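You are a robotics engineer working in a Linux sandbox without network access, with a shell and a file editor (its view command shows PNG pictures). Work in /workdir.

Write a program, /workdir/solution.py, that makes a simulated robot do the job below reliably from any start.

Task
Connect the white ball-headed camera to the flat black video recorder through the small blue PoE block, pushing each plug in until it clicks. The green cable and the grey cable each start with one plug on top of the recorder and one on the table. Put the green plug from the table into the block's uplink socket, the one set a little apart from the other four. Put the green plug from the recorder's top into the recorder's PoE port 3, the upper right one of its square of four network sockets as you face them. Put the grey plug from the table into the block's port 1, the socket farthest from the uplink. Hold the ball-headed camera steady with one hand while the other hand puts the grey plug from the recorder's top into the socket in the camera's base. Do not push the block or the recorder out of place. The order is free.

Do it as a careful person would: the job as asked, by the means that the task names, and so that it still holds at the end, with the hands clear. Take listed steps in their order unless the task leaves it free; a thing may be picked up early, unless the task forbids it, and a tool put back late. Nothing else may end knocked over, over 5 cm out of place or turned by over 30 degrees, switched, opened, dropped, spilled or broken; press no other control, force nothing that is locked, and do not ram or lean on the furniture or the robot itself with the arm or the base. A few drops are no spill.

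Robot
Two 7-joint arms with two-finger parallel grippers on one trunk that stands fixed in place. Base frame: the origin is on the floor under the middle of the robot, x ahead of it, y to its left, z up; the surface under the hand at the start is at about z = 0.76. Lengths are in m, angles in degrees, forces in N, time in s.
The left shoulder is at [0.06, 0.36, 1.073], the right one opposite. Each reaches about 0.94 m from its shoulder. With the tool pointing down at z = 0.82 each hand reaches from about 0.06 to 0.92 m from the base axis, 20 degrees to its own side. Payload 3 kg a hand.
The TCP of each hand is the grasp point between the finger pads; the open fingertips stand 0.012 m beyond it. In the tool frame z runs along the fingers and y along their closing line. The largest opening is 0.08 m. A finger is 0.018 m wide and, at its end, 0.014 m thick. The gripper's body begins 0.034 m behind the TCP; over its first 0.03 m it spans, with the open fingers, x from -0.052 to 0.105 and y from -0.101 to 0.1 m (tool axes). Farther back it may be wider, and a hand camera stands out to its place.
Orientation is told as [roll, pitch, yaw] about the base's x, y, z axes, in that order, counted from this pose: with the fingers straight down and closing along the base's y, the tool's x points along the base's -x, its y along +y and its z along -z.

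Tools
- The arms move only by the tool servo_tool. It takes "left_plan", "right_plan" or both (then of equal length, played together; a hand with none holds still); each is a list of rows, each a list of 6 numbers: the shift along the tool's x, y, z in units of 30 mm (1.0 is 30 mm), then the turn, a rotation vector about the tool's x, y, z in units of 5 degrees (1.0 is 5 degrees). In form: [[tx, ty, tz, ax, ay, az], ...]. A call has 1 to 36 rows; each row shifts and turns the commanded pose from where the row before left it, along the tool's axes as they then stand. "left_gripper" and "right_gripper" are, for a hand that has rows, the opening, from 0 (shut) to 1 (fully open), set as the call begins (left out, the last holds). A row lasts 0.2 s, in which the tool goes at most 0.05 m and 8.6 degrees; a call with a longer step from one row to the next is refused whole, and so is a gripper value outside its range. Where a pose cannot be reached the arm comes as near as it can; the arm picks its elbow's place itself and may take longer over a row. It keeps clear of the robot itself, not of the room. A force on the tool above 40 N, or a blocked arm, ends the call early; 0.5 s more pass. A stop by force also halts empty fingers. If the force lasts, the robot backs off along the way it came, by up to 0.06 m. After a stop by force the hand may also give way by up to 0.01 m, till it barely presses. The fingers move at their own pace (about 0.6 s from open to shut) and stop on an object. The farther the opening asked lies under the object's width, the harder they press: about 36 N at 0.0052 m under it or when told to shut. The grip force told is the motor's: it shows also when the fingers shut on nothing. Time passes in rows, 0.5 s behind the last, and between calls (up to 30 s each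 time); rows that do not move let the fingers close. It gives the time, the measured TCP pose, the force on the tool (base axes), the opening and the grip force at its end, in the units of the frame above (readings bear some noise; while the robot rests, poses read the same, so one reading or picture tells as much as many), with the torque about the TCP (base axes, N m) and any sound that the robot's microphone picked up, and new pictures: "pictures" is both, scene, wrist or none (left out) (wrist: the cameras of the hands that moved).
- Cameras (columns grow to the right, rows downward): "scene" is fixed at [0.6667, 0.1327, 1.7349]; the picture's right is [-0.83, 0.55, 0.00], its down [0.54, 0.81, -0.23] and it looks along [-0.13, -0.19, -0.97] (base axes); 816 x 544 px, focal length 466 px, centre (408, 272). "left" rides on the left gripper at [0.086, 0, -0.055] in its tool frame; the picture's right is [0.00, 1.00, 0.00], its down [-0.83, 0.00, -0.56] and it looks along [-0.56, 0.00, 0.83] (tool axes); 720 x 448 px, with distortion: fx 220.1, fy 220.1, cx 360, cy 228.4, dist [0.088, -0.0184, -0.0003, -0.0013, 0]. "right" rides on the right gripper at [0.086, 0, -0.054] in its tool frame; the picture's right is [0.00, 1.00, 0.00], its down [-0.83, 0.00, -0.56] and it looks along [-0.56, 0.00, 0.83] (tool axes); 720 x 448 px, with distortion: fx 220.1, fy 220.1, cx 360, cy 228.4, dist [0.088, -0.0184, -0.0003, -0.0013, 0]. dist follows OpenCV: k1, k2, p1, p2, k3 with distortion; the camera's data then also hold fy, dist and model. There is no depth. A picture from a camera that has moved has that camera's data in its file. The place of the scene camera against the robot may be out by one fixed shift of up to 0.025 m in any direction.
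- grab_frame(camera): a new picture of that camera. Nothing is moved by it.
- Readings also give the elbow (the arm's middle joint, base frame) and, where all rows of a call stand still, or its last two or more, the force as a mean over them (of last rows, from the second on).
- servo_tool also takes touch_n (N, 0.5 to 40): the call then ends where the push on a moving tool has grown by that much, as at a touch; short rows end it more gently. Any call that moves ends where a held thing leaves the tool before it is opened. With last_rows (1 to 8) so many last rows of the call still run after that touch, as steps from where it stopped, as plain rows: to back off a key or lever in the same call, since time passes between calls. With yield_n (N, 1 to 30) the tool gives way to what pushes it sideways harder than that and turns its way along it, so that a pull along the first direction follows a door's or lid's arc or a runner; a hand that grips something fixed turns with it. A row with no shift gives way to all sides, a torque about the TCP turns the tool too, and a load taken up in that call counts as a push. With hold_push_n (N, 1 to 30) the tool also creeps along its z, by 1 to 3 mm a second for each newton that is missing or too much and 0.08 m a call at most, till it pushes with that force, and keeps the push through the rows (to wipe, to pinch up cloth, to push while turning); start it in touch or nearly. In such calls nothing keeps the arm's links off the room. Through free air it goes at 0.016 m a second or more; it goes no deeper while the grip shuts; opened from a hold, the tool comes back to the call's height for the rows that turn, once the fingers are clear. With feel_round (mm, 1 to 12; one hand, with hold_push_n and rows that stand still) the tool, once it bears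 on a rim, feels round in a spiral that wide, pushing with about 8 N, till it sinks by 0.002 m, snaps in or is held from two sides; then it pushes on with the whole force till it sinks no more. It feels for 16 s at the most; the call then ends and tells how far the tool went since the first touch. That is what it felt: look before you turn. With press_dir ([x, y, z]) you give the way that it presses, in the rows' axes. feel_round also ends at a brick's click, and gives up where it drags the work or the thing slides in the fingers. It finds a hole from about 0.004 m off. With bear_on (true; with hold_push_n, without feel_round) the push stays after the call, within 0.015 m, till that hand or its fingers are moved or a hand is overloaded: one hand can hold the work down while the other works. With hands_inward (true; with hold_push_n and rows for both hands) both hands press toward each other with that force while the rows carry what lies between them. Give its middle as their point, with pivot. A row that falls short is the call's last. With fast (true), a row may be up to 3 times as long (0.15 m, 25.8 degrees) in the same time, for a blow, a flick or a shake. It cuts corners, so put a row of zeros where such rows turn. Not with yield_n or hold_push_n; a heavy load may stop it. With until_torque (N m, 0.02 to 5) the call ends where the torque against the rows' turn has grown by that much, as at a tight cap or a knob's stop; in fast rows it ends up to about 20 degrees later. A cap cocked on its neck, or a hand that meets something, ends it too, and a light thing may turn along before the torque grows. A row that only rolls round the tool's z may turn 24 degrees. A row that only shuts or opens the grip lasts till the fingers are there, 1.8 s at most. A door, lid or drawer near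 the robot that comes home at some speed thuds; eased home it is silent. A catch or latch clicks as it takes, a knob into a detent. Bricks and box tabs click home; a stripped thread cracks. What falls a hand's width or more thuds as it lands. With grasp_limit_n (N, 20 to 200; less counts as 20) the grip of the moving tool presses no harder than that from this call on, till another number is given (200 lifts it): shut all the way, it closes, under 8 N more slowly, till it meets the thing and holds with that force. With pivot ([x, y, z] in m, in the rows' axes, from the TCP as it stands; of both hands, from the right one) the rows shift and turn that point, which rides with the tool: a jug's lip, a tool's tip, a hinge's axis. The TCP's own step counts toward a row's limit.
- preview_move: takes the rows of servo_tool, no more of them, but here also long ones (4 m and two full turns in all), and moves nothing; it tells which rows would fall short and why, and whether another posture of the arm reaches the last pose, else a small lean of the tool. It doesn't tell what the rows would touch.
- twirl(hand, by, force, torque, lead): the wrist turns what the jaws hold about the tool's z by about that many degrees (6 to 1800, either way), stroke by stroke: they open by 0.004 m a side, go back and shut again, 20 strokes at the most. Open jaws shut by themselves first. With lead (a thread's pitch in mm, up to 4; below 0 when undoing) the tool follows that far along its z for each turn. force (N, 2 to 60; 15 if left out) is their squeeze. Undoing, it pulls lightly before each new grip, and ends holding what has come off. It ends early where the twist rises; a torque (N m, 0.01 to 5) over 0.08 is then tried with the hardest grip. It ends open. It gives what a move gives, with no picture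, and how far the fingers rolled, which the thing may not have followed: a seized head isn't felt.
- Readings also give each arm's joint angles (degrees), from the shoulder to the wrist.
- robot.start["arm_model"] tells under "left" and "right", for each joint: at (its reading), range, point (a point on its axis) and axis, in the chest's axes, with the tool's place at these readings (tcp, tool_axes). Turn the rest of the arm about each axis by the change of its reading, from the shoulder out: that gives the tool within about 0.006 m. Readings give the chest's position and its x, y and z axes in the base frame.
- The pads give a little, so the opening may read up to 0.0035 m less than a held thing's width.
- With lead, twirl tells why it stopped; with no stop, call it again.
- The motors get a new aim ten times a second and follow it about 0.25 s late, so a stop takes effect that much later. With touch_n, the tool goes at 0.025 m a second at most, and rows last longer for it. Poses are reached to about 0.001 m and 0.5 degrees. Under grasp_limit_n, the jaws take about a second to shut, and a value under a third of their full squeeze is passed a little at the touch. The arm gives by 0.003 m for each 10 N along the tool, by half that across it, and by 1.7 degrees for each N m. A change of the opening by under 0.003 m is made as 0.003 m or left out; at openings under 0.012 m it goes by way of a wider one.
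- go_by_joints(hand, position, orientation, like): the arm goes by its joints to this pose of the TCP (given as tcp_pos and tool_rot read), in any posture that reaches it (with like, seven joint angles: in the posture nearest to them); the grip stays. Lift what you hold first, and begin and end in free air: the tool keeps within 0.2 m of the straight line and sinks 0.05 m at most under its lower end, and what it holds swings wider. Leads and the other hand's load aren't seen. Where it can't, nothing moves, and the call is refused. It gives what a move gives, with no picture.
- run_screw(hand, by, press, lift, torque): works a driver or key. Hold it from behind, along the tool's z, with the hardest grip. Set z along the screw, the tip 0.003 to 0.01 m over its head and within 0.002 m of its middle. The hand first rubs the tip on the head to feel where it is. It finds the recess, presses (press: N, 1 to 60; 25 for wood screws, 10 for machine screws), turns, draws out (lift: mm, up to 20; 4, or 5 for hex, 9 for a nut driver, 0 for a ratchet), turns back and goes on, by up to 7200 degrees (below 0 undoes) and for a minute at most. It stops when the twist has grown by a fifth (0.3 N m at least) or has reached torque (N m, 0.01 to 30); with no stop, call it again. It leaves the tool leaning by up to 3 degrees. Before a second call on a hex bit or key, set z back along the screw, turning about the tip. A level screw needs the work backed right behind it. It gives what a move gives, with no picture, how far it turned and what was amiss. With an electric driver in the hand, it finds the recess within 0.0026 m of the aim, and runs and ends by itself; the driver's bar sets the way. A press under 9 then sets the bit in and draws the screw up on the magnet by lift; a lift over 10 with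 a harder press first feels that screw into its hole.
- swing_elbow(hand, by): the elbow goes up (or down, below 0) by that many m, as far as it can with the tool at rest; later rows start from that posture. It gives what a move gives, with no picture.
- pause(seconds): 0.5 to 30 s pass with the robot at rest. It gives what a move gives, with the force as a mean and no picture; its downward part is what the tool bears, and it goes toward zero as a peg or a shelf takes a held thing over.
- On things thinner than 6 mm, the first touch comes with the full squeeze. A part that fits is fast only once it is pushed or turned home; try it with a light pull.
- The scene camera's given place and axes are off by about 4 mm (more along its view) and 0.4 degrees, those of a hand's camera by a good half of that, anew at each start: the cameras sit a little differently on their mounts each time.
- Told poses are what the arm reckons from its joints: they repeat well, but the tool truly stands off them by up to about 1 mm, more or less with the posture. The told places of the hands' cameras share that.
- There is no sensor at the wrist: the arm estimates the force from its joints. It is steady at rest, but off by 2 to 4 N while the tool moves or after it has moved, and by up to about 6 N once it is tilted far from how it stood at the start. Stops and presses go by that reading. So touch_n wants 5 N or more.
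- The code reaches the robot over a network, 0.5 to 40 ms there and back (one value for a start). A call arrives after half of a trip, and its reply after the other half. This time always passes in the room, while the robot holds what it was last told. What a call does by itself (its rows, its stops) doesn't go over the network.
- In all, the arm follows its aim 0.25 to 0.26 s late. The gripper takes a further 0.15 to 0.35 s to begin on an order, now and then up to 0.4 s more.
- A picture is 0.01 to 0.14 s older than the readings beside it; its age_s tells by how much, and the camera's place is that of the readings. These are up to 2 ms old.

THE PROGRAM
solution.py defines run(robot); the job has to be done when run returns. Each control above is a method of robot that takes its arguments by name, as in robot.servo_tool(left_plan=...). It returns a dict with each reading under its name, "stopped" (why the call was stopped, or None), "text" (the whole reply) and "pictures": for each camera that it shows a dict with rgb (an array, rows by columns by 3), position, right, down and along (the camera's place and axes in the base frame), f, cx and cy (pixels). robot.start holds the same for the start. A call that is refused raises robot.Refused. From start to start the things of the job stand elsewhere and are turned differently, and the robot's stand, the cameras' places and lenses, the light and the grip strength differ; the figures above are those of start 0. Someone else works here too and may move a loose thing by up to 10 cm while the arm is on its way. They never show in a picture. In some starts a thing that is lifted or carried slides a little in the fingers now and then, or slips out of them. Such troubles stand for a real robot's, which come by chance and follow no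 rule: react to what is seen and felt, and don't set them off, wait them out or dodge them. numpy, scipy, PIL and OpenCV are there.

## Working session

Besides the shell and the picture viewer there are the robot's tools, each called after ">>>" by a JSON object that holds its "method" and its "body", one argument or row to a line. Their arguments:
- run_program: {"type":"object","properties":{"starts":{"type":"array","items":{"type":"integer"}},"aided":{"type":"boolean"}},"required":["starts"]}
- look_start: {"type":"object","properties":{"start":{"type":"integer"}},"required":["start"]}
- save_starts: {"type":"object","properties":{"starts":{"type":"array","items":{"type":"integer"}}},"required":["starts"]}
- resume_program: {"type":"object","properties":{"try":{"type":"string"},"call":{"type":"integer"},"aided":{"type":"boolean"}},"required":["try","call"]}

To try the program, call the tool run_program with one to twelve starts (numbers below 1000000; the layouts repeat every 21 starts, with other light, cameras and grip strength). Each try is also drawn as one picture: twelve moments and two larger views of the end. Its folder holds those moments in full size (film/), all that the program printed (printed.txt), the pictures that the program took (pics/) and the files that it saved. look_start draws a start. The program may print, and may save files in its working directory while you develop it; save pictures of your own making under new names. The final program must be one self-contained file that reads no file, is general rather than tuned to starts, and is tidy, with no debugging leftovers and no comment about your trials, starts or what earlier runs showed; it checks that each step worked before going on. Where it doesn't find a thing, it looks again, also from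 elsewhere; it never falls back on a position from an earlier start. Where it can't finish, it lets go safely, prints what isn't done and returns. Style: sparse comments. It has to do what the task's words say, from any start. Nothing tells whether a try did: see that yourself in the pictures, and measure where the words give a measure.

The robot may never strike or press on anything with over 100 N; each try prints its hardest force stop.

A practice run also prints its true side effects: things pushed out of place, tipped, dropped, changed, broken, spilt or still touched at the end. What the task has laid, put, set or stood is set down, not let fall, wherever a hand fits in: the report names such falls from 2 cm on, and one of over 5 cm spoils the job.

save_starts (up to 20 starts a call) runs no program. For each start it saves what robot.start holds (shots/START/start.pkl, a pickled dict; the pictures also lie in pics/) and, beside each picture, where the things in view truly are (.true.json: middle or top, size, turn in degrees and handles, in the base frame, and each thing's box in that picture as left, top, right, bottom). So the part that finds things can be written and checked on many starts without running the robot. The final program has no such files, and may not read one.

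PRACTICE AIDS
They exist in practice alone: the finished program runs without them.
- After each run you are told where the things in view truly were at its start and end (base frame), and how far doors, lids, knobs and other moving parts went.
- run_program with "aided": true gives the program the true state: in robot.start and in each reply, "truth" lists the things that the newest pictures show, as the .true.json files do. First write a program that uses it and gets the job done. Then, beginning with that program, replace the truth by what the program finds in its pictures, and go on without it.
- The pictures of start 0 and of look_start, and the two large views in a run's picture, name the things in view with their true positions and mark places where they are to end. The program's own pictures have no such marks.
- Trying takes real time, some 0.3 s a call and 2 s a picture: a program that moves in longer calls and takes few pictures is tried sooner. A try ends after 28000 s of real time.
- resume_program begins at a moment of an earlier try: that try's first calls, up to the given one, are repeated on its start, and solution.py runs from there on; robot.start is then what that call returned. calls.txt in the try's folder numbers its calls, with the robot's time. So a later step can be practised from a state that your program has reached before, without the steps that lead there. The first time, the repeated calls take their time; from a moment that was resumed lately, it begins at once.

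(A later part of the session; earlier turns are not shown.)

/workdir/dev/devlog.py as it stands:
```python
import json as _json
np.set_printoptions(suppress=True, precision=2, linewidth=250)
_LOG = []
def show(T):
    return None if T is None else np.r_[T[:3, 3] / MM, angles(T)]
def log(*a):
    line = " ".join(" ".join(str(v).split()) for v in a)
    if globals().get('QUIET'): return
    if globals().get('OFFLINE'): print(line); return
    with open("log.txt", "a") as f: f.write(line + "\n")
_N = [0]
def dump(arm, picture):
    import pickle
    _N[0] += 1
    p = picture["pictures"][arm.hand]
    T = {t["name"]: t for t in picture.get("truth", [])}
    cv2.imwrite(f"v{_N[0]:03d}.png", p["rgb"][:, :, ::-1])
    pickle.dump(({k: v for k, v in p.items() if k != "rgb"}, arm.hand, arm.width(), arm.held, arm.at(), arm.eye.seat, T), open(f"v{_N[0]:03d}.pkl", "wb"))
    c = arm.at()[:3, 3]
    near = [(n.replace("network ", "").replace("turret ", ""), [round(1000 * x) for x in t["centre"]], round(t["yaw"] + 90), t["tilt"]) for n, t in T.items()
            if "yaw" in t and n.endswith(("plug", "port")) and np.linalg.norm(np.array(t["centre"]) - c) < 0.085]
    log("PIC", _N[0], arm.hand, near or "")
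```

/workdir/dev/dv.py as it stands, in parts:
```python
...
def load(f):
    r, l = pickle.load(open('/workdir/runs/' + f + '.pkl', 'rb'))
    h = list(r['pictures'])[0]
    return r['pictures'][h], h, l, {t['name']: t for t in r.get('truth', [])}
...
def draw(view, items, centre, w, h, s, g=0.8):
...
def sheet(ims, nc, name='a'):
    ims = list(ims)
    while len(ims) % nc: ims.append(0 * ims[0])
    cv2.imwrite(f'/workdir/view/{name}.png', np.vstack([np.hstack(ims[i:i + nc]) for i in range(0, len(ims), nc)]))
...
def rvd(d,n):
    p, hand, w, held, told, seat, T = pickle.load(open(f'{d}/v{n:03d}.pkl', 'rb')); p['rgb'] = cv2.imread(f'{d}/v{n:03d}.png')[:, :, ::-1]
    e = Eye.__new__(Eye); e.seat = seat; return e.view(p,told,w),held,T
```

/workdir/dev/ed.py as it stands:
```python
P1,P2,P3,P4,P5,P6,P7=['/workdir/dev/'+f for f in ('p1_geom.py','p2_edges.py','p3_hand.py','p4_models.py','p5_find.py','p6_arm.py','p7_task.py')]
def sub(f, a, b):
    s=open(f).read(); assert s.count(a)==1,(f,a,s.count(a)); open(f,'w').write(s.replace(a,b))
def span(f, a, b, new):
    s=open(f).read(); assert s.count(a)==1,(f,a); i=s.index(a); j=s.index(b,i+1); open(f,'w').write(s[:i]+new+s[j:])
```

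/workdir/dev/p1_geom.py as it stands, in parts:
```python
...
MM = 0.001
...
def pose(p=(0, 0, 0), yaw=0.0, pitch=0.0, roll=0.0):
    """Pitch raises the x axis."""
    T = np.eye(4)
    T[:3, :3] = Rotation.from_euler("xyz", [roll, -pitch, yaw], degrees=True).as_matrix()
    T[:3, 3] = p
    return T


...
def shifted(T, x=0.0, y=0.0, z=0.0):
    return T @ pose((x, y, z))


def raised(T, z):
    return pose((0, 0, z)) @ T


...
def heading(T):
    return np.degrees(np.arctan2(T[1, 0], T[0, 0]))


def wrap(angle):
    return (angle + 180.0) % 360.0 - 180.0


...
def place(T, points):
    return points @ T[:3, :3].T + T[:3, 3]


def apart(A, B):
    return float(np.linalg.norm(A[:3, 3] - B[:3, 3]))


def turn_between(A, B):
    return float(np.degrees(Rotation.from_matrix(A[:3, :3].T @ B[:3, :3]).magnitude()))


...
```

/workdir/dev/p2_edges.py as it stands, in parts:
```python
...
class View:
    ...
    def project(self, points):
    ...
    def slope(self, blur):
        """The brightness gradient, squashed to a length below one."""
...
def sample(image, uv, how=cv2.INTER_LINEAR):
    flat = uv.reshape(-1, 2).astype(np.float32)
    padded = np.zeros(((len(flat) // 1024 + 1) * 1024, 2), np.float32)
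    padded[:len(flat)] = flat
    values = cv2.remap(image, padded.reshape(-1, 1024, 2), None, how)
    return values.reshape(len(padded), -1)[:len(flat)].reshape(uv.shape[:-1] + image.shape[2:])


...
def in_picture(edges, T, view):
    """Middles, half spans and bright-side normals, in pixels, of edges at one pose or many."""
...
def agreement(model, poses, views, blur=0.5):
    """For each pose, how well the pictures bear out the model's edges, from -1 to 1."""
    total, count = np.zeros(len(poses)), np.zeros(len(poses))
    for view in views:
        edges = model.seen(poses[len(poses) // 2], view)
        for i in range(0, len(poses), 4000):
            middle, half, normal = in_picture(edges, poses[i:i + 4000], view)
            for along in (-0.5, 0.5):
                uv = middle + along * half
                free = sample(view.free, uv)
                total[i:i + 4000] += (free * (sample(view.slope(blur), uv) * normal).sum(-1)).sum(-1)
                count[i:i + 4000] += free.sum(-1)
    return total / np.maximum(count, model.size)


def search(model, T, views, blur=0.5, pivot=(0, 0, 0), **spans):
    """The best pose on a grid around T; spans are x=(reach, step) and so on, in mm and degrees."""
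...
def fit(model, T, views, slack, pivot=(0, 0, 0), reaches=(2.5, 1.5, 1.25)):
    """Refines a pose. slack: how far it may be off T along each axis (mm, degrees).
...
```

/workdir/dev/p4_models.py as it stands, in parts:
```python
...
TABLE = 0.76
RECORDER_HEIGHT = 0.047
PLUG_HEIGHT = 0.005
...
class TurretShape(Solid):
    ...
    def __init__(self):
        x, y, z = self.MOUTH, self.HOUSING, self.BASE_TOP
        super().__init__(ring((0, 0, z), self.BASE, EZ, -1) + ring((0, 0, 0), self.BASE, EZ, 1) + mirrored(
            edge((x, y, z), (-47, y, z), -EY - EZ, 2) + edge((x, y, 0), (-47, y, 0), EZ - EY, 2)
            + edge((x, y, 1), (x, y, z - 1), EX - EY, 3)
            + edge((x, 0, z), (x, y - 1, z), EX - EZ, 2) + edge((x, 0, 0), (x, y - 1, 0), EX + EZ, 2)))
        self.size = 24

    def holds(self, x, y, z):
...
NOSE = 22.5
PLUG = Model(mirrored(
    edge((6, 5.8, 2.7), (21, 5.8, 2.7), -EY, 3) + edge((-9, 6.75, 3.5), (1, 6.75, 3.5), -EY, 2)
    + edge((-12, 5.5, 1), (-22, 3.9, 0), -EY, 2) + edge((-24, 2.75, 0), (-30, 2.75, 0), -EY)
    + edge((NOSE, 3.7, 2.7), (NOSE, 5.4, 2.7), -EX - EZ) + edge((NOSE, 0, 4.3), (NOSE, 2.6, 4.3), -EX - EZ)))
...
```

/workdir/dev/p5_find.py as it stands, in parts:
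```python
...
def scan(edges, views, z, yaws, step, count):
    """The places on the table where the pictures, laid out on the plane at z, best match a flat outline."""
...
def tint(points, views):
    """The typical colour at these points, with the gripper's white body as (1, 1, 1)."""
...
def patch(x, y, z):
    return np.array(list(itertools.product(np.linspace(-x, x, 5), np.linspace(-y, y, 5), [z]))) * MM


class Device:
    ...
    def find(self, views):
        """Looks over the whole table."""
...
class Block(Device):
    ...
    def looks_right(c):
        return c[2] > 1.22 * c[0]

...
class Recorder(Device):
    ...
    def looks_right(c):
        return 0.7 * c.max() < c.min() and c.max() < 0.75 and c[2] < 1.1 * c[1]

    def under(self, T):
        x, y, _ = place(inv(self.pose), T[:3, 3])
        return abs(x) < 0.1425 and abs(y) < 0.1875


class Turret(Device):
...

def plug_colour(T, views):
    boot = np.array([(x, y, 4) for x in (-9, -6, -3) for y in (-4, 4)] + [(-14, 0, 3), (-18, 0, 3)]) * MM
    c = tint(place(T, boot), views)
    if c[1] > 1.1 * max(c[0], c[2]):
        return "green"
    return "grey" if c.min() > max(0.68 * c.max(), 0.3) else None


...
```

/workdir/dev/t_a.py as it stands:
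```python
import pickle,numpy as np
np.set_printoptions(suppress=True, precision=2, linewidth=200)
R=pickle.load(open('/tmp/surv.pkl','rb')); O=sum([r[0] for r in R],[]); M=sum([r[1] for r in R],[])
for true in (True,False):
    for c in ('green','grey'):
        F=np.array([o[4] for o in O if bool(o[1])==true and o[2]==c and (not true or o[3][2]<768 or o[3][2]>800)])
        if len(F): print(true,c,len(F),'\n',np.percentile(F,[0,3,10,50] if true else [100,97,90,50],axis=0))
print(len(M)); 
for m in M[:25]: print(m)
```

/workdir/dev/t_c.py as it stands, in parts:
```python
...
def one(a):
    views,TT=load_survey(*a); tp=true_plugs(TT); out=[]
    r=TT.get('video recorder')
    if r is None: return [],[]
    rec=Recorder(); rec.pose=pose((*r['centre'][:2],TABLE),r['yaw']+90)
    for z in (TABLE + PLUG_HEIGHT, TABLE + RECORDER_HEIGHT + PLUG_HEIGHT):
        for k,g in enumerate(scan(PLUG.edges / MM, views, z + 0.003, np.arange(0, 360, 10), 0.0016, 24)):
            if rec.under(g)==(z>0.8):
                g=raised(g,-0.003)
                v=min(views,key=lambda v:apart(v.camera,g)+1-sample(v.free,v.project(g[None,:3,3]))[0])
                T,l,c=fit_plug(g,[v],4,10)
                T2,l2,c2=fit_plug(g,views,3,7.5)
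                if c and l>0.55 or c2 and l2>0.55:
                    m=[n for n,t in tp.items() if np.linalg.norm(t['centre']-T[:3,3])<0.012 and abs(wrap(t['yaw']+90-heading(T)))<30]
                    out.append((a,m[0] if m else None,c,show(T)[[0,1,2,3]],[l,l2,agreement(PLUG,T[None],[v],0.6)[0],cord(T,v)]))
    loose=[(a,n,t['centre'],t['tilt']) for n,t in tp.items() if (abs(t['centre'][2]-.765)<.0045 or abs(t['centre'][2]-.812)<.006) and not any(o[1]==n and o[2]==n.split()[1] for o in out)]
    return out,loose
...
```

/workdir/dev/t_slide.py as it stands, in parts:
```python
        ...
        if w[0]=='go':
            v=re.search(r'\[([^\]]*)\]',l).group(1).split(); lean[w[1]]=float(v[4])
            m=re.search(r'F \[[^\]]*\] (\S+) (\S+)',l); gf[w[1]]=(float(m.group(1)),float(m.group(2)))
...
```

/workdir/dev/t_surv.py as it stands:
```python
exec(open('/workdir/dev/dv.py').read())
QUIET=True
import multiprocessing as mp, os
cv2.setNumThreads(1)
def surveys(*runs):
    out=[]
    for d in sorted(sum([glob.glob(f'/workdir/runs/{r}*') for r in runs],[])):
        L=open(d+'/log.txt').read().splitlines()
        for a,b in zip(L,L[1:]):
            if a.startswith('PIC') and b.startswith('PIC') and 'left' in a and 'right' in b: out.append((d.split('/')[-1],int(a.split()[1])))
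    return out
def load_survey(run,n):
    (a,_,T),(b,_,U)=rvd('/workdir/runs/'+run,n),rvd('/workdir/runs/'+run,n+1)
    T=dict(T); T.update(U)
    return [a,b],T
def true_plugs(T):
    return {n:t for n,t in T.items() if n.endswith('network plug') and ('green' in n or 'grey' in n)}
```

```bash
cd /workdir; python3 - <<'EOF'
s=open('/workdir/dev/t_c.py').read()
s=s.replace("""    r=TT.get('video recorder')
    if r is None: return [],[]
    rec=Recorder(); rec.pose=pose((*r['centre'][:2],TABLE),r['yaw']+90)
""","""    l=next(l for l in open('/workdir/runs/'+a[0]+'/log.txt') if l.startswith('find recorder ['))
    p=[float(x) for x in re.search(r'\\[(.*)\\]',l).group(1).split()]
    rec=Recorder(); rec.pose=pose((p[0]*MM,p[1]*MM,TABLE),p[3])
""")
open('/workdir/dev/t_c.py','w').write(s)
EOF
time python3 dev/t_c.py; python3 dev/t_a.py; cat > dev/t_b.py <<'EOF'
exec(open('/workdir/dev/t_a.py').read().split('for true')[0])
k=lambda o:o[4][0]+o[4][2]
T=[o for o in O if o[1] and o[2] and (o[3][2]<768 or o[3][2]>800)]
for o in sorted(T,key=k)[:12]: print('T',o[0],o[1][:12],o[2],o[3].round(),np.array(o[4]))
seen=set()
for o in sorted([o for o in O if not o[1] and o[2]],key=k)[::-1]:
    key=(o[0][0],tuple((o[3][:2]/30).round()))
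    if key not in seen and len(seen)<22: seen.add(key); print('F',o[0],o[2],o[3].round(),np.array(o[4]))
EOF
python3 dev/t_b.py
```

```text
127
True green 167 
 [[0.   0.   0.6  0.78]
 [0.67 0.62 0.75 0.83]
 [0.77 0.73 0.79 0.88]
 [0.86 0.86 0.83 0.98]]
True grey 174 
 [[0.75 0.46 0.77 0.9 ]
 [0.8  0.69 0.78 0.94]
 [0.83 0.8  0.8  0.97]
 [0.93 0.92 0.85 1.  ]]
False green 42 
 [[0.84 0.87 0.83 6.24]
 [0.79 0.78 0.82 4.37]
 [0.78 0.78 0.81 1.91]
 [0.65 0.65 0.72 1.25]]
False grey 1051 
 [[   0.88    0.89    0.83 9544.11]
 [   0.76    0.75    0.74    2.83]
 [   0.71    0.71    0.71    1.58]
 [   0.62    0.62    0.6     1.06]]
12
(('017_start33', 1), 'first green network plug', [0.792, -0.306, 0.813], 94)
(('017_start33', 1), 'first grey network plug', [0.77, -0.18, 0.812], 89)
(('017_start33', 18), 'first green network plug', [0.791, -0.306, 0.813], 94)
(('017_start33', 18), 'first grey network plug', [0.77, -0.18, 0.812], 89)
(('017_start33', 27), 'first grey network plug', [0.77, -0.18, 0.812], 89)
(('017_start33', 39), 'first grey network plug', [0.769, -0.18, 0.813], 97)
(('017_start33', 51), 'first grey network plug', [0.768, -0.18, 0.813], 95)
(('017_start33', 63), 'first grey network plug', [0.763, -0.17, 0.813], 94)
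(('017_start33', 75), 'first grey network plug', [0.764, -0.17, 0.813], 94)
(('017_start33', 86), 'first grey network plug', [0.765, -0.169, 0.813], 93)
(('020_start15', 39), 'first grey network plug', [0.692, 0.038, 0.768], 79)
(('020_start15', 67), 'first grey network plug', [0.692, 0.038, 0.768], 79)
T ('019_start10', 78) second green green [824. 263. 765.   0.] [0.   0.79 0.79 1.25]
T ('019_start14', 40) second green green [826. 206. 765.  -3.] [0.   0.83 0.8  1.1 ]
T ('019_start1', 74) first green  green [ 598. -312.  765.   52.] [0.66 0.66 0.6  1.  ]
T ('019_start1', 78) first green  green [ 599. -312.  765.   49.] [0.65 0.65 0.67 1.16]
T ('019_start1', 17) first green  green [ 598. -312.  765.   51.] [0.63 0.63 0.76 0.94]
T ('019_start1', 74) second green green [823. 156. 765.  -5.] [0.7  0.71 0.78 1.23]
T ('019_start1', 41) first green  green [ 599. -312.  765.   49.] [0.67 0.67 0.81 0.99]
T ('019_start10', 74) second green green [822. 259. 765.   4.] [0.7  0.7  0.79 1.21]
T ('019_start10', 70) second green green [823. 261. 765.  -3.] [0.72 0.71 0.78 1.32]
T ('019_start10', 70) first green  green [ 623. -247.  765.   61.] [0.79 0.79 0.74 0.94]
T ('019_start1', 91) first green  green [ 599. -312.  765.   51.] [0.69 0.69 0.84 1.  ]
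T ('019_start10', 78) first green  green [ 623. -247.  765.   61.] [0.79 0.79 0.75 1.  ]
F ('017_start33', 27) grey [ 815. -175.  765.   -5.] [0.88 0.89 0.82 0.99]
F ('017_start33', 1) green [ 841. -322.  765.   35.] [0.84 0.87 0.79 0.85]
F ('020_start8', 58) green [ 615. -308.  765.   36.] [0.78 0.78 0.83 1.19]
F ('020_start15', 63) green [ 665. -154.  765.   35.] [0.79 0.78 0.8  1.16]
F ('017_start49', 28) green [ 664. -154.  765.   35.] [0.79 0.78 0.8  1.17]
F ('017_start33', 75) grey [847. -68. 765.  21.] [0.77 0.   0.81 1.41]
F ('019_start4', 102) grey [837. 302. 765.   9.] [0.81 0.49 0.77 1.41]
F ('020_start9', 1) grey [832. -50. 765.  43.] [0.73 0.   0.83 1.21]
F ('019_start4', 61) grey [595. 533. 765. -84.] [0.8  0.8  0.76 0.1 ]
F ('017_start34', 28) green [ 664. -153.  765.   35.] [0.76 0.76 0.79 1.3 ]
F ('020_start10', 52) green [ 608. -209.  765.   36.] [0.76 0.75 0.79 1.24]
F ('017_start37', 11) grey [799.  35. 765. -51.] [0.74 0.   0.81 1.33]
F ('017_start44', 28) green [ 608. -155.  765.   34.] [0.76 0.61 0.76 1.24]
F ('020_start1', 48) green [ 605. -318.  765.   38.] [0.74 0.74 0.79 1.19]
F ('019_start2', 44) green [ 608. -155.  765.   34.] [0.77 0.78 0.75 1.21]
F ('017_start33', 27) grey [596. 530. 765. -84.] [0.79 0.79 0.74 0.12]
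F ('017_start46', 11) grey [597. 530. 765. -84.] [0.78 0.78 0.74 0.11]
F ('020_start12', 60) grey [596. 529. 765. -83.] [0.79 0.79 0.72 0.1 ]
F ('020_start15', 67) grey [ 752. -592.  765.  180.] [0.75 0.75 0.75 1.01]
F ('020_start15', 47) grey [ 739. -550.  765.  -87.] [0.72 0.72 0.77 0.19]
F ('020_start12', 34) grey [846. -70. 765.  15.] [0.72 0.   0.77 1.31]
F ('017_start34', 28) grey [ 773. -513.  765.   -3.] [0.75 0.75 0.73 0.03]
real	4m4.472s
user	7m35.724s
sys	0m21.486s
```

```bash
cd /workdir; for d in runs/01[789]_* runs/020_*; do echo $d $(grep "^find recorder" $d/log.txt | awk '{gsub(/[\[\]]/," "); if ($3=="None") printf "None(%s) ", $4; else printf "%.0f,%.0f,%.0f(%s) ", $3,$4,$6,$9}' | cut -c1-130); done | sed 's/runs.//' | awk '{print}' | cut -c1-150
```

```text
017_start33 1085,-351,61(0.54) 1084,-351,60(0.55) 1086,-350,60(0.58) 906,-275,35(0.56) 909,-273,35(0.57) 909,-273,35(0.59) 908,-273,35(0.59) 9
017_start34 857,-172,35(0.57) 857,-172,35(0.61) 857,-172,35(0.61) 857,-172,35(0.56)
017_start37 809,-271,35(0.56) 807,-270,35(0.61) 808,-271,35(0.63) 808,-271,35(0.6)
017_start43 806,-322,35(0.6) 807,-322,35(0.67) 807,-322,35(0.68) 806,-322,35(0.65)
017_start44 807,-173,35(0.57) 807,-173,35(0.59) 807,-173,35(0.61) 807,-172,35(0.62)
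017_start46 908,-272,35(0.61) 908,-272,35(0.68) 908,-272,35(0.68) 908,-272,35(0.64)
017_start49 857,-172,35(0.56) 857,-172,35(0.62) 857,-172,35(0.61) 858,-172,35(0.6)
017_start50 807,-323,35(0.64) 807,-323,35(0.69) 807,-323,35(0.7) 808,-323,35(0.66)
018_start3 858,-272,35(0.63) 859,-272,35(0.7) 859,-272,35(0.7) 859,-272,35(0.68) 858,-272,35(0.7)
018_start5 858,-221,35(0.61) 857,-221,35(0.67) 857,-221,35(0.67) 857,-222,35(0.65)
018_start6 801,-228,35(0.49) 800,-229,35(0.54) 800,-229,35(0.54) 809,-223,35(0.57)
019_start1 806,-322,35(0.6) 806,-322,35(0.64) 806,-322,35(0.64) 806,-322,35(0.6) 807,-322,35(0.62) 806,-322,35(0.66) 807,-322,35(0.65) 808,-3
019_start10 800,-228,35(0.52) 801,-227,35(0.59) 800,-228,35(0.59) 801,-227,35(0.58) 803,-226,35(0.62) 804,-225,35(0.61) 800,-228,35(0.61) 800,
019_start14 808,-273,35(0.56) 808,-273,35(0.59) 808,-274,35(0.61) 808,-273,35(0.56) 808,-274,35(0.57) 808,-273,35(0.61) 808,-273,35(0.6) 808,-
019_start2 807,-174,35(0.51) 807,-173,35(0.58) 807,-173,35(0.57) 807,-173,35(0.55) 808,-173,35(0.62) 807,-173,35(0.57) 808,-173,35(0.62) 808,
019_start4 908,-272,35(0.61) 908,-272,35(0.67) 908,-272,35(0.66) 908,-272,35(0.65) 908,-272,35(0.66) 908,-272,35(0.69) 908,-272,35(0.67) 908,
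019_start8 808,-322,35(0.67) 808,-322,35(0.72) 809,-322,35(0.7) 808,-322,35(0.71) 809,-322,35(0.69) 808,-322,35(0.7) 807,-323,35(0.58) 808,-3
020_start1 806,-322,35(0.59) 806,-322,35(0.65) 806,-322,35(0.67) 806,-322,35(0.65) 807,-322,35(0.66) 807,-322,35(0.62) 806,-322,35(0.65) 806,
020_start10 802,-226,36(0.57) 801,-227,35(0.59) 803,-225,36(0.59) 800,-228,35(0.59) 800,-227,35(0.61) 808,-222,35(0.63) 809,-222,35(0.64) 808,
020_start12 909,-271,35(0.51) 909,-271,35(0.58) 909,-271,35(0.56) 909,-271,35(0.55) 909,-272,35(0.56) 909,-272,35(0.55) 908,-272,35(0.61) 908,
020_start15 859,-173,35(0.59) 859,-172,35(0.66) 859,-172,35(0.66) 859,-173,35(0.63) 859,-172,35(0.66) 859,-172,35(0.67) 859,-172,35(0.58) 858,
020_start8 807,-322,35(0.66) 808,-322,35(0.73) 808,-322,35(0.74) 808,-322,35(0.72) 807,-322,35(0.59) 808,-322,35(0.6) 809,-322,35(0.71) 808,-
020_start9 858,-273,35(0.55) 859,-272,35(0.62) 858,-272,35(0.61) 858,-273,35(0.59) 858,-272,35(0.64) 859,-272,35(0.64) 858,-273,35(0.63) 858,
```

```bash
cd /workdir; cat > dev/t_a.py <<'EOF'
exec(open('/workdir/dev/dv.py').read())
d='/workdir/runs/017_start33'
views=[rvd(d,n)[0] for n in (1,2)]
R=Recorder()
G=[raised(T,-R.height) for T in scan(R.top, views, TABLE + R.height, R.yaws, R.step, 8)]
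for T in G:
    c=tint(place(T,R.patch),views); print(show(T)[[0,1,3]],c,R.looks_right(c),round(search(R.body,T,views,1.0,x=(15,3),y=(15,3))[1],2))
T=pose((.908,-.272,.76),35); F=pose((1.085,-.351,.76),61)
print(agreement(R.body,np.array([T,F]),views,1.0))
v=views[1]
sheet([draw(v,[(R.body,T,(0,255,0)),(R.body,F,(0,0,255))],(360,224),720,448,1.6,0.6)],1)
EOF
python3 dev/t_a.py
```

```text
[855. -90.  -4.] [0.43 0.41 0.37] True 0.19
[ 910. -270.   34.] [0.42 0.41 0.35] True 0.5
[730.  95.   4.] [0.26 0.23 0.16] False 0.1
[795. 230.  88.] [0.25 0.23 0.17] False 0.18
[795. 415. -88.] [0.29 0.25 0.19] False 0.14
[790. 610. -90.] [0.91 0.86 0.83] False 0.35
[605. 610.  88.] [0.45 0.42 0.37] True 0.31
[1085. -345.   60.] [0.42 0.4  0.35] True 0.58
[0.53 0.5 ]
```

View /workdir/view/a.png

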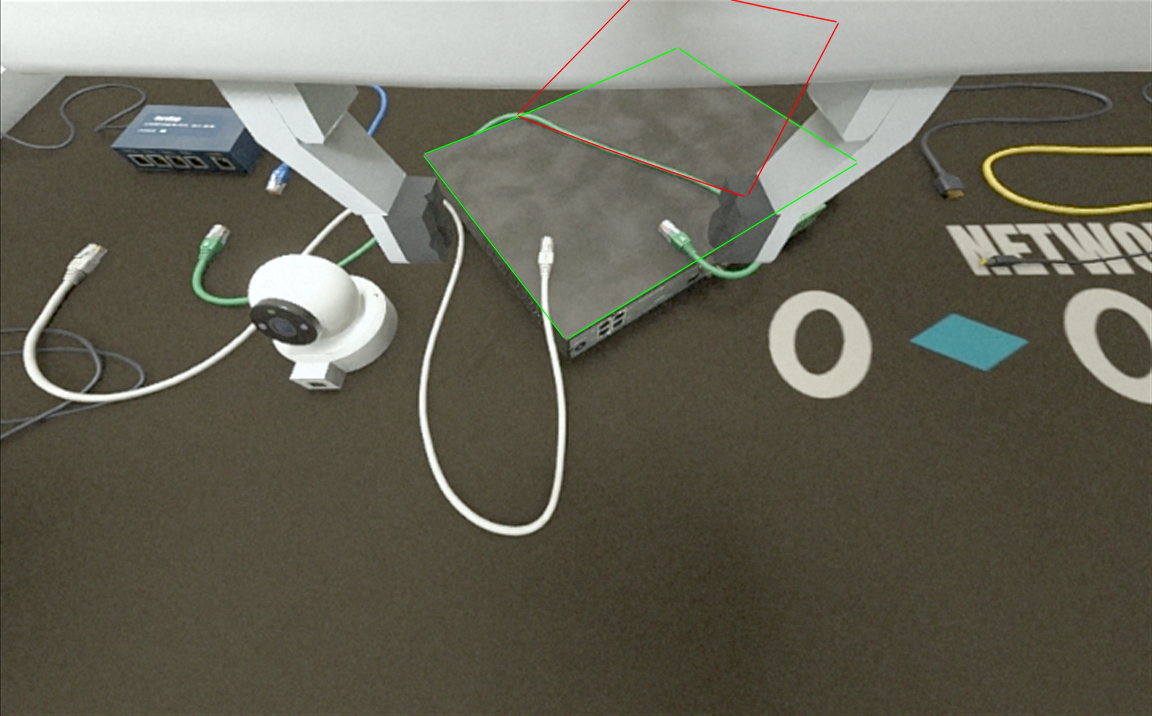

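```bash
cd /workdir; cat > dev/t_c.py <<'EOF'
exec(open('/workdir/dev/t_surv.py').read())
def parts(model,T,views):
    tot=cnt=0
    for view in views:
        m,h,n=in_picture(model.seen(T,view),T,view)
        for a in (-.5,.5):
            uv=m+a*h; f=sample(view.free,uv); tot+=(f*(sample(view.slope(1.0),uv)*n).sum(-1)).sum(); cnt+=f.sum()
    return tot/model.size,cnt/model.size
def one(a):
    views,TT=load_survey(*a); out=[]
    L=open('/workdir/runs/'+a[0]+'/log.txt').read().splitlines()
    for D in (Recorder(),Block(),Turret()):
        P=np.array([[float(x) for x in re.search(r'\[(.*)\]',l).group(1).split()] for l in L if l.startswith('find '+D.name+' [')]); p=np.median(P,0)
        true=pose((p[0]*MM,p[1]*MM,TABLE),p[3]); self=D
        span = (3 * self.step / MM, 0.6 * self.step / MM)
        guesses = [raised(T, -self.height) for T in scan(self.top, views, TABLE + self.height, self.yaws, self.step, 8)]
        guesses = [T for T in guesses if self.looks_right(tint(place(T, self.patch), views))]
        guesses = [search(self.body, T @ pose(yaw=turn), views, 1.0, x=span, y=span) for T in guesses for turn in self.turns]
        guesses = sorted(guesses, key=lambda g: -g[1])
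        keep=[]
        for g,_ in guesses:
            if len(keep)<4 and all(apart(g,k)>0.03 for k in keep): keep.append(g)
        for guess in keep:
            guess, _ = search(self.body, guess, views, 0.8, x=(3, 1), y=(3, 1), yaw=(5, 1))
            T, _ = fit(self.body, guess, views, (4, 4, 1, 0, 0, 3))
            out.append((a,D.name,apart(T,true)<0.02 and turn_between(T,true)<8,show(T)[[0,1,3]],parts(self.body,T,views),views[0].hand[:2,3]))
    return out
if __name__=='__main__':
    S=surveys('016','017','018','019','020'); 
    first={}
    for r,n in S: first.setdefault(r,[]).append((r,n))
    S=sum([v[:1]+v[3:4]+v[9:12] for v in first.values()],[]); print(len(S))
    with mp.Pool(2) as p: R=sum(p.map(one,S),[])
    pickle.dump(R,open('/tmp/dev.pkl','wb'))
EOF
time python3 dev/t_c.py; cat > dev/t_b.py <<'EOF'
import pickle,numpy as np
np.set_printoptions(suppress=True, precision=2, linewidth=200)
R=pickle.load(open('/tmp/dev.pkl','rb'))
for name in ('recorder','PoE block','camera'):
    T=np.array([r[4] for r in R if r[1]==name and r[2]]); F=np.array([r[4] for r in R if r[1]==name and not r[2]]).reshape(-1,2)
    print(name,len(T),'of',len({r[0] for r in R}),'visible',np.percentile(T[:,1],[0,5,50,100]))
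    for k in (1,2,2.5,3):
        t,f=T[:,0]/np.maximum(T[:,1],k),F[:,0]/np.maximum(F[:,1],k)
        print('  ',k,'true',np.percentile(t,[0,3,10,50]),'false',np.percentile(f,[100,97,90,50]) if len(f) else '')
EOF
python3 dev/t_b.py
```

```text
95
recorder 95 of 95 visible [1.51 1.91 2.46 2.88]
   1 true [0.45 0.5  0.51 0.57] false [0.54 0.48 0.42 0.2 ]
   2 true [0.45 0.49 0.5  0.57] false [0.3  0.27 0.25 0.18]
   2.5 true [0.38 0.4  0.42 0.55] false [0.27 0.23 0.2  0.17]
   3 true [0.32 0.33 0.35 0.46] false [0.25 0.2  0.19 0.15]
PoE block 95 of 95 visible [2.18 2.36 3.59 4.  ]
   1 true [0.64 0.81 0.83 0.84] false [0.44 0.44 0.44 0.4 ]
   2 true [0.64 0.81 0.83 0.84] false [0.44 0.44 0.44 0.4 ]
   2.5 true [0.64 0.77 0.81 0.84] false [0.44 0.44 0.44 0.4 ]
   3 true [0.59 0.65 0.78 0.84] false [0.44 0.44 0.44 0.4 ]
camera 93 of 95 visible [ 5.47  6.67  9.08 10.  ]
   1 true [0.67 0.68 0.69 0.81] false [0.83 0.59 0.56 0.39]
   2 true [0.67 0.68 0.69 0.81] false [0.83 0.59 0.55 0.39]
   2.5 true [0.67 0.68 0.69 0.81] false [0.83 0.56 0.49 0.37]
   3 true [0.67 0.68 0.69 0.81] false [0.83 0.53 0.46 0.34]
real	1m42.721s
user	3m20.596s
sys	0m1.858s
```

```bash
cd /workdir; cat > dev/t_b.py <<'EOF'
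import pickle,numpy as np
np.set_printoptions(suppress=True, precision=2, linewidth=200)
R=pickle.load(open('/tmp/dev.pkl','rb'))
C=[r for r in R if r[1]=='camera']
for r in sorted([r for r in C if not r[2]],key=lambda r:-r[4][0]/max(r[4][1],1))[:7]: print(r[0],r[3],np.array(r[4]),round(r[4][0]/max(r[4][1],1),2),r[5])
for a in {r[0] for r in C}-{r[0] for r in C if r[2]}: print('missing',a)
EOF
python3 dev/t_b.py; grep "^find camera" runs/016_start23/log.txt runs/016_start25/log.txt | cut -c1-120
```

```text
('016_start29', 1) [627.42 -19.31 -73.04] [6.54 7.92] 0.83 [0.62 0.21]
('016_start29', 28) [627.79 -19.22 -72.89] [5.34 7.92] 0.68 [0.62 0.21]
('016_start27', 37) [ 658.81  609.13 -134.  ] [1.29 2.04] 0.63 [0.62 0.21]
('018_start6', 28) [660.32 609.79 -57.64] [1.19 1.97] 0.6 [0.62 0.21]
('020_start10', 58) [660.35 608.53 -60.63] [1.18 1.96] 0.6 [0.62 0.21]
('016_start27', 1) [659.42 608.35 -57.81] [1.18 1.98] 0.6 [0.62 0.21]
('020_start10', 35) [659.8  608.55 -61.07] [1.21 2.03] 0.59 [0.62 0.21]
missing ('016_start29', 28)
missing ('016_start29', 1)
runs/016_start23/log.txt:find camera [659.44 135.59 760.7 6.16 -0. 0. ] 0.86
runs/016_start23/log.txt:find camera [659.58 135.46 760.33 6.07 -0. 0. ] 0.86
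runs/016_start23/log.txt:find camera [659.64 135.41 760.26 6.25 -0. 0. ] 0.77
runs/016_start23/log.txt:find camera [659.26 135.29 761.19 6.15 -0. 0. ] 0.77
runs/016_start25/log.txt:find camera [717.88 18.14 762.05 -0.73 0. -0. ] 0.88
runs/016_start25/log.txt:find camera [717.57 18.27 762.35 -0.52 0. -0. ] 0.87
runs/016_start25/log.txt:find camera [717.72 18.33 762.27 -0.43 0. -0. ] 0.87
runs/016_start25/log.txt:find camera [717.72 18.31 762.32 -0.5 0. -0. ] 0.88
runs/016_start25/log.txt:find camera [718.14 18.25 761.91 -1.84 -0. -0. ] 0.87
runs/016_start25/log.txt:find camera [717.94 17.94 762.19 -0.55 0. -0. ] 0.87
runs/016_start25/log.txt:find camera [718.31 18.38 761.98 -0.53 0. -0. ] 0.87
```

```bash
cd /workdir; python3 - <<'EOF'
exec(open('/workdir/dev/ed.py').read())
sub(P2,"return total / np.maximum(count, model.size)","return total / np.maximum(count, model.size * len(views))")
sub(P4,"        self.size = 24\n","        self.size = 48\n")
s=open(P5).read(); s=s[:s.index("def plug_colour(")]+'''def plug_colour(T, view):
    boot = np.array([(x, y, 4) for x in (-9, -6, -3) for y in (-4, 4)] + [(-14, 0, 3), (-18, 0, 3)]) * MM
    c = tint(place(T, boot), [view])
    if c[1] > 1.1 * max(c[0], c[2]):
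        return "green"
    return "grey" if c.min() > max(0.68 * c.max(), 0.3) else None


def plug_likeness(T, view):
    """The correlation of the picture with a bright plug that has a white nose and a cord."""
    x, y = np.meshgrid(np.arange(-42, 36.1, 1.5), np.arange(-12, 12.1))
    half = np.interp(x, (-23, -12, -10, 2, 3), (2.8, 5.3, 6.7, 6.7, 6))
    shape = np.clip(np.minimum(half - abs(y), NOSE + 0.5 - x) / 3 + 0.5, 0, 1)
    uv = view.project(place(T, np.dstack([x, y, np.full_like(x, 2)]) * MM))
    light = np.sqrt(sample(view.rgb, uv)[..., 1] + 10)
    used = (sample(view.free, uv) > 0.99) & (x >= -30)
    nose = tint(place(shifted(T, 0.014), patch(5, 3, 3)), [view])
    cord = np.median(np.ptp(light[:, x[0] < -28], axis=0))
    CORD.append(cord / np.ptp(light))  #DEV
    if used.mean() < 0.6 or nose[1] > 1.28 * nose[0] or cord < 0.0 * np.ptp(light):
        return 0.0
    return np.corrcoef(shape[used], light[used])[0, 1]


CORD = []  #DEV
def fit_plug(guess, views, reach, turn):
    """The plug's pose, a score up to 1 and its colour, from the nearest picture that shows the place."""
    view = min(views, key=lambda view: apart(view.camera, guess) - sample(view.free, view.project(guess[None, :3, 3]))[0])
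    guess, _ = search(PLUG, guess, [view], 0.8, x=(reach, 1), y=(reach, 1), yaw=(turn, 2.5))
    T, _ = fit(PLUG, guess, [view], (2, 2, 0.5, 0, 0, 4))
    return T, (plug_likeness(T, view) + agreement(PLUG, T[None], [view], 0.6)[0]) / 2, plug_colour(T, view)


def find_plugs(views, recorder):
    """Pose, score and colour of what looks like a plug on the table or on the recorder."""
    found = []
    for z in (TABLE + PLUG_HEIGHT, TABLE + RECORDER_HEIGHT + PLUG_HEIGHT):
        on_top = z > TABLE + RECORDER_HEIGHT
        for guess in scan(PLUG.edges / MM, views, z + 0.003, np.arange(0, 360, 10), 0.0016, 24):
            if recorder.under(guess) == on_top:
                found.append(fit_plug(raised(guess, -0.003), views, 4, 10))
    for T, score, colour in found: colour and score > 0.7 and log("plug", colour, show(T), round(score, 2))  #DEV
    return found

'''
open(P5,'w').write(s)
EOF
cat > dev/t_c.py <<'EOF'
exec(open('/workdir/dev/t_surv.py').read())
def one(a):
    views,TT=load_survey(*a); tp=true_plugs(TT); out=[]
    rec=Recorder(); rec.find(views); CORD.clear()
    F=find_plugs(views,rec)
    for (T,s,c),cord in zip(F,CORD):
        m=[n for n,t in tp.items() if np.linalg.norm((t['centre']-T[:3,3])[:2])<0.025]
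        loose=m and abs(tp[m[0]]['centre'][2]-T[2,3])<0.005 and abs(wrap(tp[m[0]]['yaw']+90-heading(T)))<30 and np.linalg.norm(tp[m[0]]['centre']-T[:3,3])<0.012
        if c and s>0.5 and (loose or not m): out.append((a,m[0] if m else None,c,show(T)[[0,1,2,3]],[s,cord]))
    miss=[(a,n,t['centre'],t['tilt']) for n,t in tp.items() if (abs(t['centre'][2]-.765)<.0045 or abs(t['centre'][2]-.812)<.006) and not any(o[1]==n and o[2]==n.split()[1] for o in out)]
    return out,miss
def close(a):
    d,n,p=a; v,held,TT=rvd(d,n); CORD.clear()
    T,s,c=fit_plug(pose(np.array(p[:3])*MM,p[3]),[v],12,25)
    return d[-12:],n,min([np.linalg.norm(T[:3,3]-t['centre']) for k,t in true_plugs(TT).items()]+[1])<0.008 or not true_plugs(TT) and s>0.8,c,s,CORD[0]
if __name__=='__main__':
    S=surveys('017','018','019','020')[1::2]; jobs=[]
    for d in sorted(glob.glob('/workdir/runs/01[6789]_*')+glob.glob('/workdir/runs/020_*')):
        L=open(d+'/log.txt').read().splitlines()
        for a,b in zip(L,L[1:]):
            if b.startswith('pick'): jobs.append((d,int(a.split()[1]),[float(x) for x in re.search(r'\[([^\]]*)\]',b).group(1).split()]))
    with mp.Pool(2) as p: R=p.map(one,S); C=p.map(close,jobs)
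    pickle.dump(R,open('/tmp/surv.pkl','wb'))
    print('close true',np.percentile([c[4:] for c in C if c[2]],[0,2,10,50],axis=0).T)
    for c in C:
        if not c[2]: print(c[:4],np.array(c[4:]))
EOF
time python3 dev/t_c.py; python3 dev/t_a.py >/dev/null; cat > dev/t_b.py <<'EOF'
import pickle,numpy as np
np.set_printoptions(suppress=True, precision=2, linewidth=200)
R=pickle.load(open('/tmp/surv.pkl','rb')); O=sum([r[0] for r in R],[]); M=sum([r[1] for r in R],[])
for c in ('green','grey'):
    F=np.array([o[4] for o in O if o[1] and o[2]==c]); print('true',c,len(F),np.percentile(F,[0,3,10,50],axis=0).T.tolist().__repr__()[:0],np.percentile(F,[0,3,10,50],axis=0).T)
print('missed',M[:8])
seen=set()
for o in sorted([o for o in O if not o[1]],key=lambda o:-o[4][0]):
    key=(tuple((o[3][:2]/40).round()))
    if key not in seen and len(seen)<16: seen.add(key); print('F',o[0],o[2],o[3].round(),np.array(o[4]))
EOF
python3 dev/t_b.py
```

```text
true green 167  [[0.   0.67 0.77 0.86]
 [0.   0.62 0.73 0.86]
 [0.6  0.75 0.79 0.83]
 [0.78 0.83 0.88 0.98]]
true grey 174  [[0.75 0.8  0.83 0.93]
 [0.46 0.69 0.8  0.92]
 [0.77 0.78 0.8  0.85]
 [0.9  0.94 0.97 1.  ]]
missed [(('017_start33', 1), 'first green network plug', [0.792, -0.306, 0.813], 94), (('017_start33', 1), 'first grey network plug', [0.77, -0.18, 0.812], 89), (('017_start33', 18), 'first green network plug', [0.791, -0.306, 0.813], 94), (('017_start33', 18), 'first grey network plug', [0.77, -0.18, 0.812], 89), (('017_start33', 27), 'first grey network plug', [0.77, -0.18, 0.812], 89), (('017_start33', 39), 'first grey network plug', [0.769, -0.18, 0.813], 97), (('017_start33', 51), 'first grey network plug', [0.768, -0.18, 0.813], 95), (('017_start33', 63), 'first grey network plug', [0.763, -0.17, 0.813], 94)]
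F ('017_start33', 27) grey [ 815. -175.  765.   -5.] [0.88 0.89 0.82 0.99]
F ('017_start33', 1) green [ 841. -322.  765.   35.] [0.84 0.87 0.79 0.85]
F ('019_start4', 102) grey [837. 302. 765.   9.] [0.81 0.49 0.77 1.41]
F ('019_start4', 57) grey [597. 536. 765.  83.] [0.81 0.81 0.68 0.23]
F ('017_start49', 28) green [ 664. -154.  765.   35.] [0.79 0.78 0.8  1.17]
F ('020_start8', 58) green [ 615. -308.  765.   36.] [0.78 0.78 0.83 1.19]
F ('019_start2', 44) green [ 608. -155.  765.   34.] [0.77 0.78 0.75 1.21]
F ('017_start33', 75) grey [847. -68. 765.  21.] [0.77 0.   0.81 1.41]
F ('020_start9', 39) grey [874. 312. 765.   6.] [0.77 0.   0.7  1.26]
F ('020_start9', 30) grey [547. 531. 765. -82.] [0.76 0.75 0.54 0.09]
F ('020_start10', 52) green [ 608. -209.  765.   36.] [0.76 0.75 0.79 1.24]
F ('019_start1', 87) grey [497. 483. 765. -82.] [0.76 0.76 0.69 0.11]
F ('019_start4', 61) grey [1009.  513.  765.    0.] [0.75 0.75 0.69 0.88]
F ('018_start5', 21) grey [ 862. -585.  765.  180.] [0.75 0.75 0.25 1.2 ]
F ('017_start44', 28) grey [ 704. -588.  765.  180.] [0.75 0.75 0.71 1.  ]
F ('020_start15', 67) grey [ 752. -592.  765.  180.] [0.75 0.75 0.75 1.01]multiprocessing.pool.RemoteTraceback: 
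"""
Traceback (most recent call last):
ValueError: not enough values to unpack (expected 2, got 0)

During handling of the above exception, another exception occurred:

Traceback (most recent call last):
  File "/workdir/dev/t_c.py", line 5, in one
    F=find_plugs(views,rec)
  File "/workdir/dev/p5_find.py", line 186, in find_plugs
    if recorder.under(guess) == on_top:
       ~~~~~~~~~~~~~~^^^^^^^
  File "/workdir/dev/p5_find.py", line 132, in under
    x, y, _ = place(inv(self.pose), T[:3, 3])
                    ~~~^^^^^^^^^^^
  File "/workdir/dev/p1_geom.py", line 63, in inv
    return np.linalg.inv(T)
           ~~~~~~~~~~~~~^^^
numpy.linalg.LinAlgError: 0-dimensional array given. Array must be at least two-dimensional
"""

The above exception was the direct cause of the following exception:

Traceback (most recent call last):
  File "/workdir/dev/t_c.py", line 22, in <module>
    with mp.Pool(2) as p: R=p.map(one,S); C=p.map(close,jobs)
                            ~~~~~^^^^^^^
numpy.linalg.LinAlgError: 0-dimensional array given. Array must be at least two-dimensional

real	4m1.737s
user	6m55.284s
sys	0m17.238s
```

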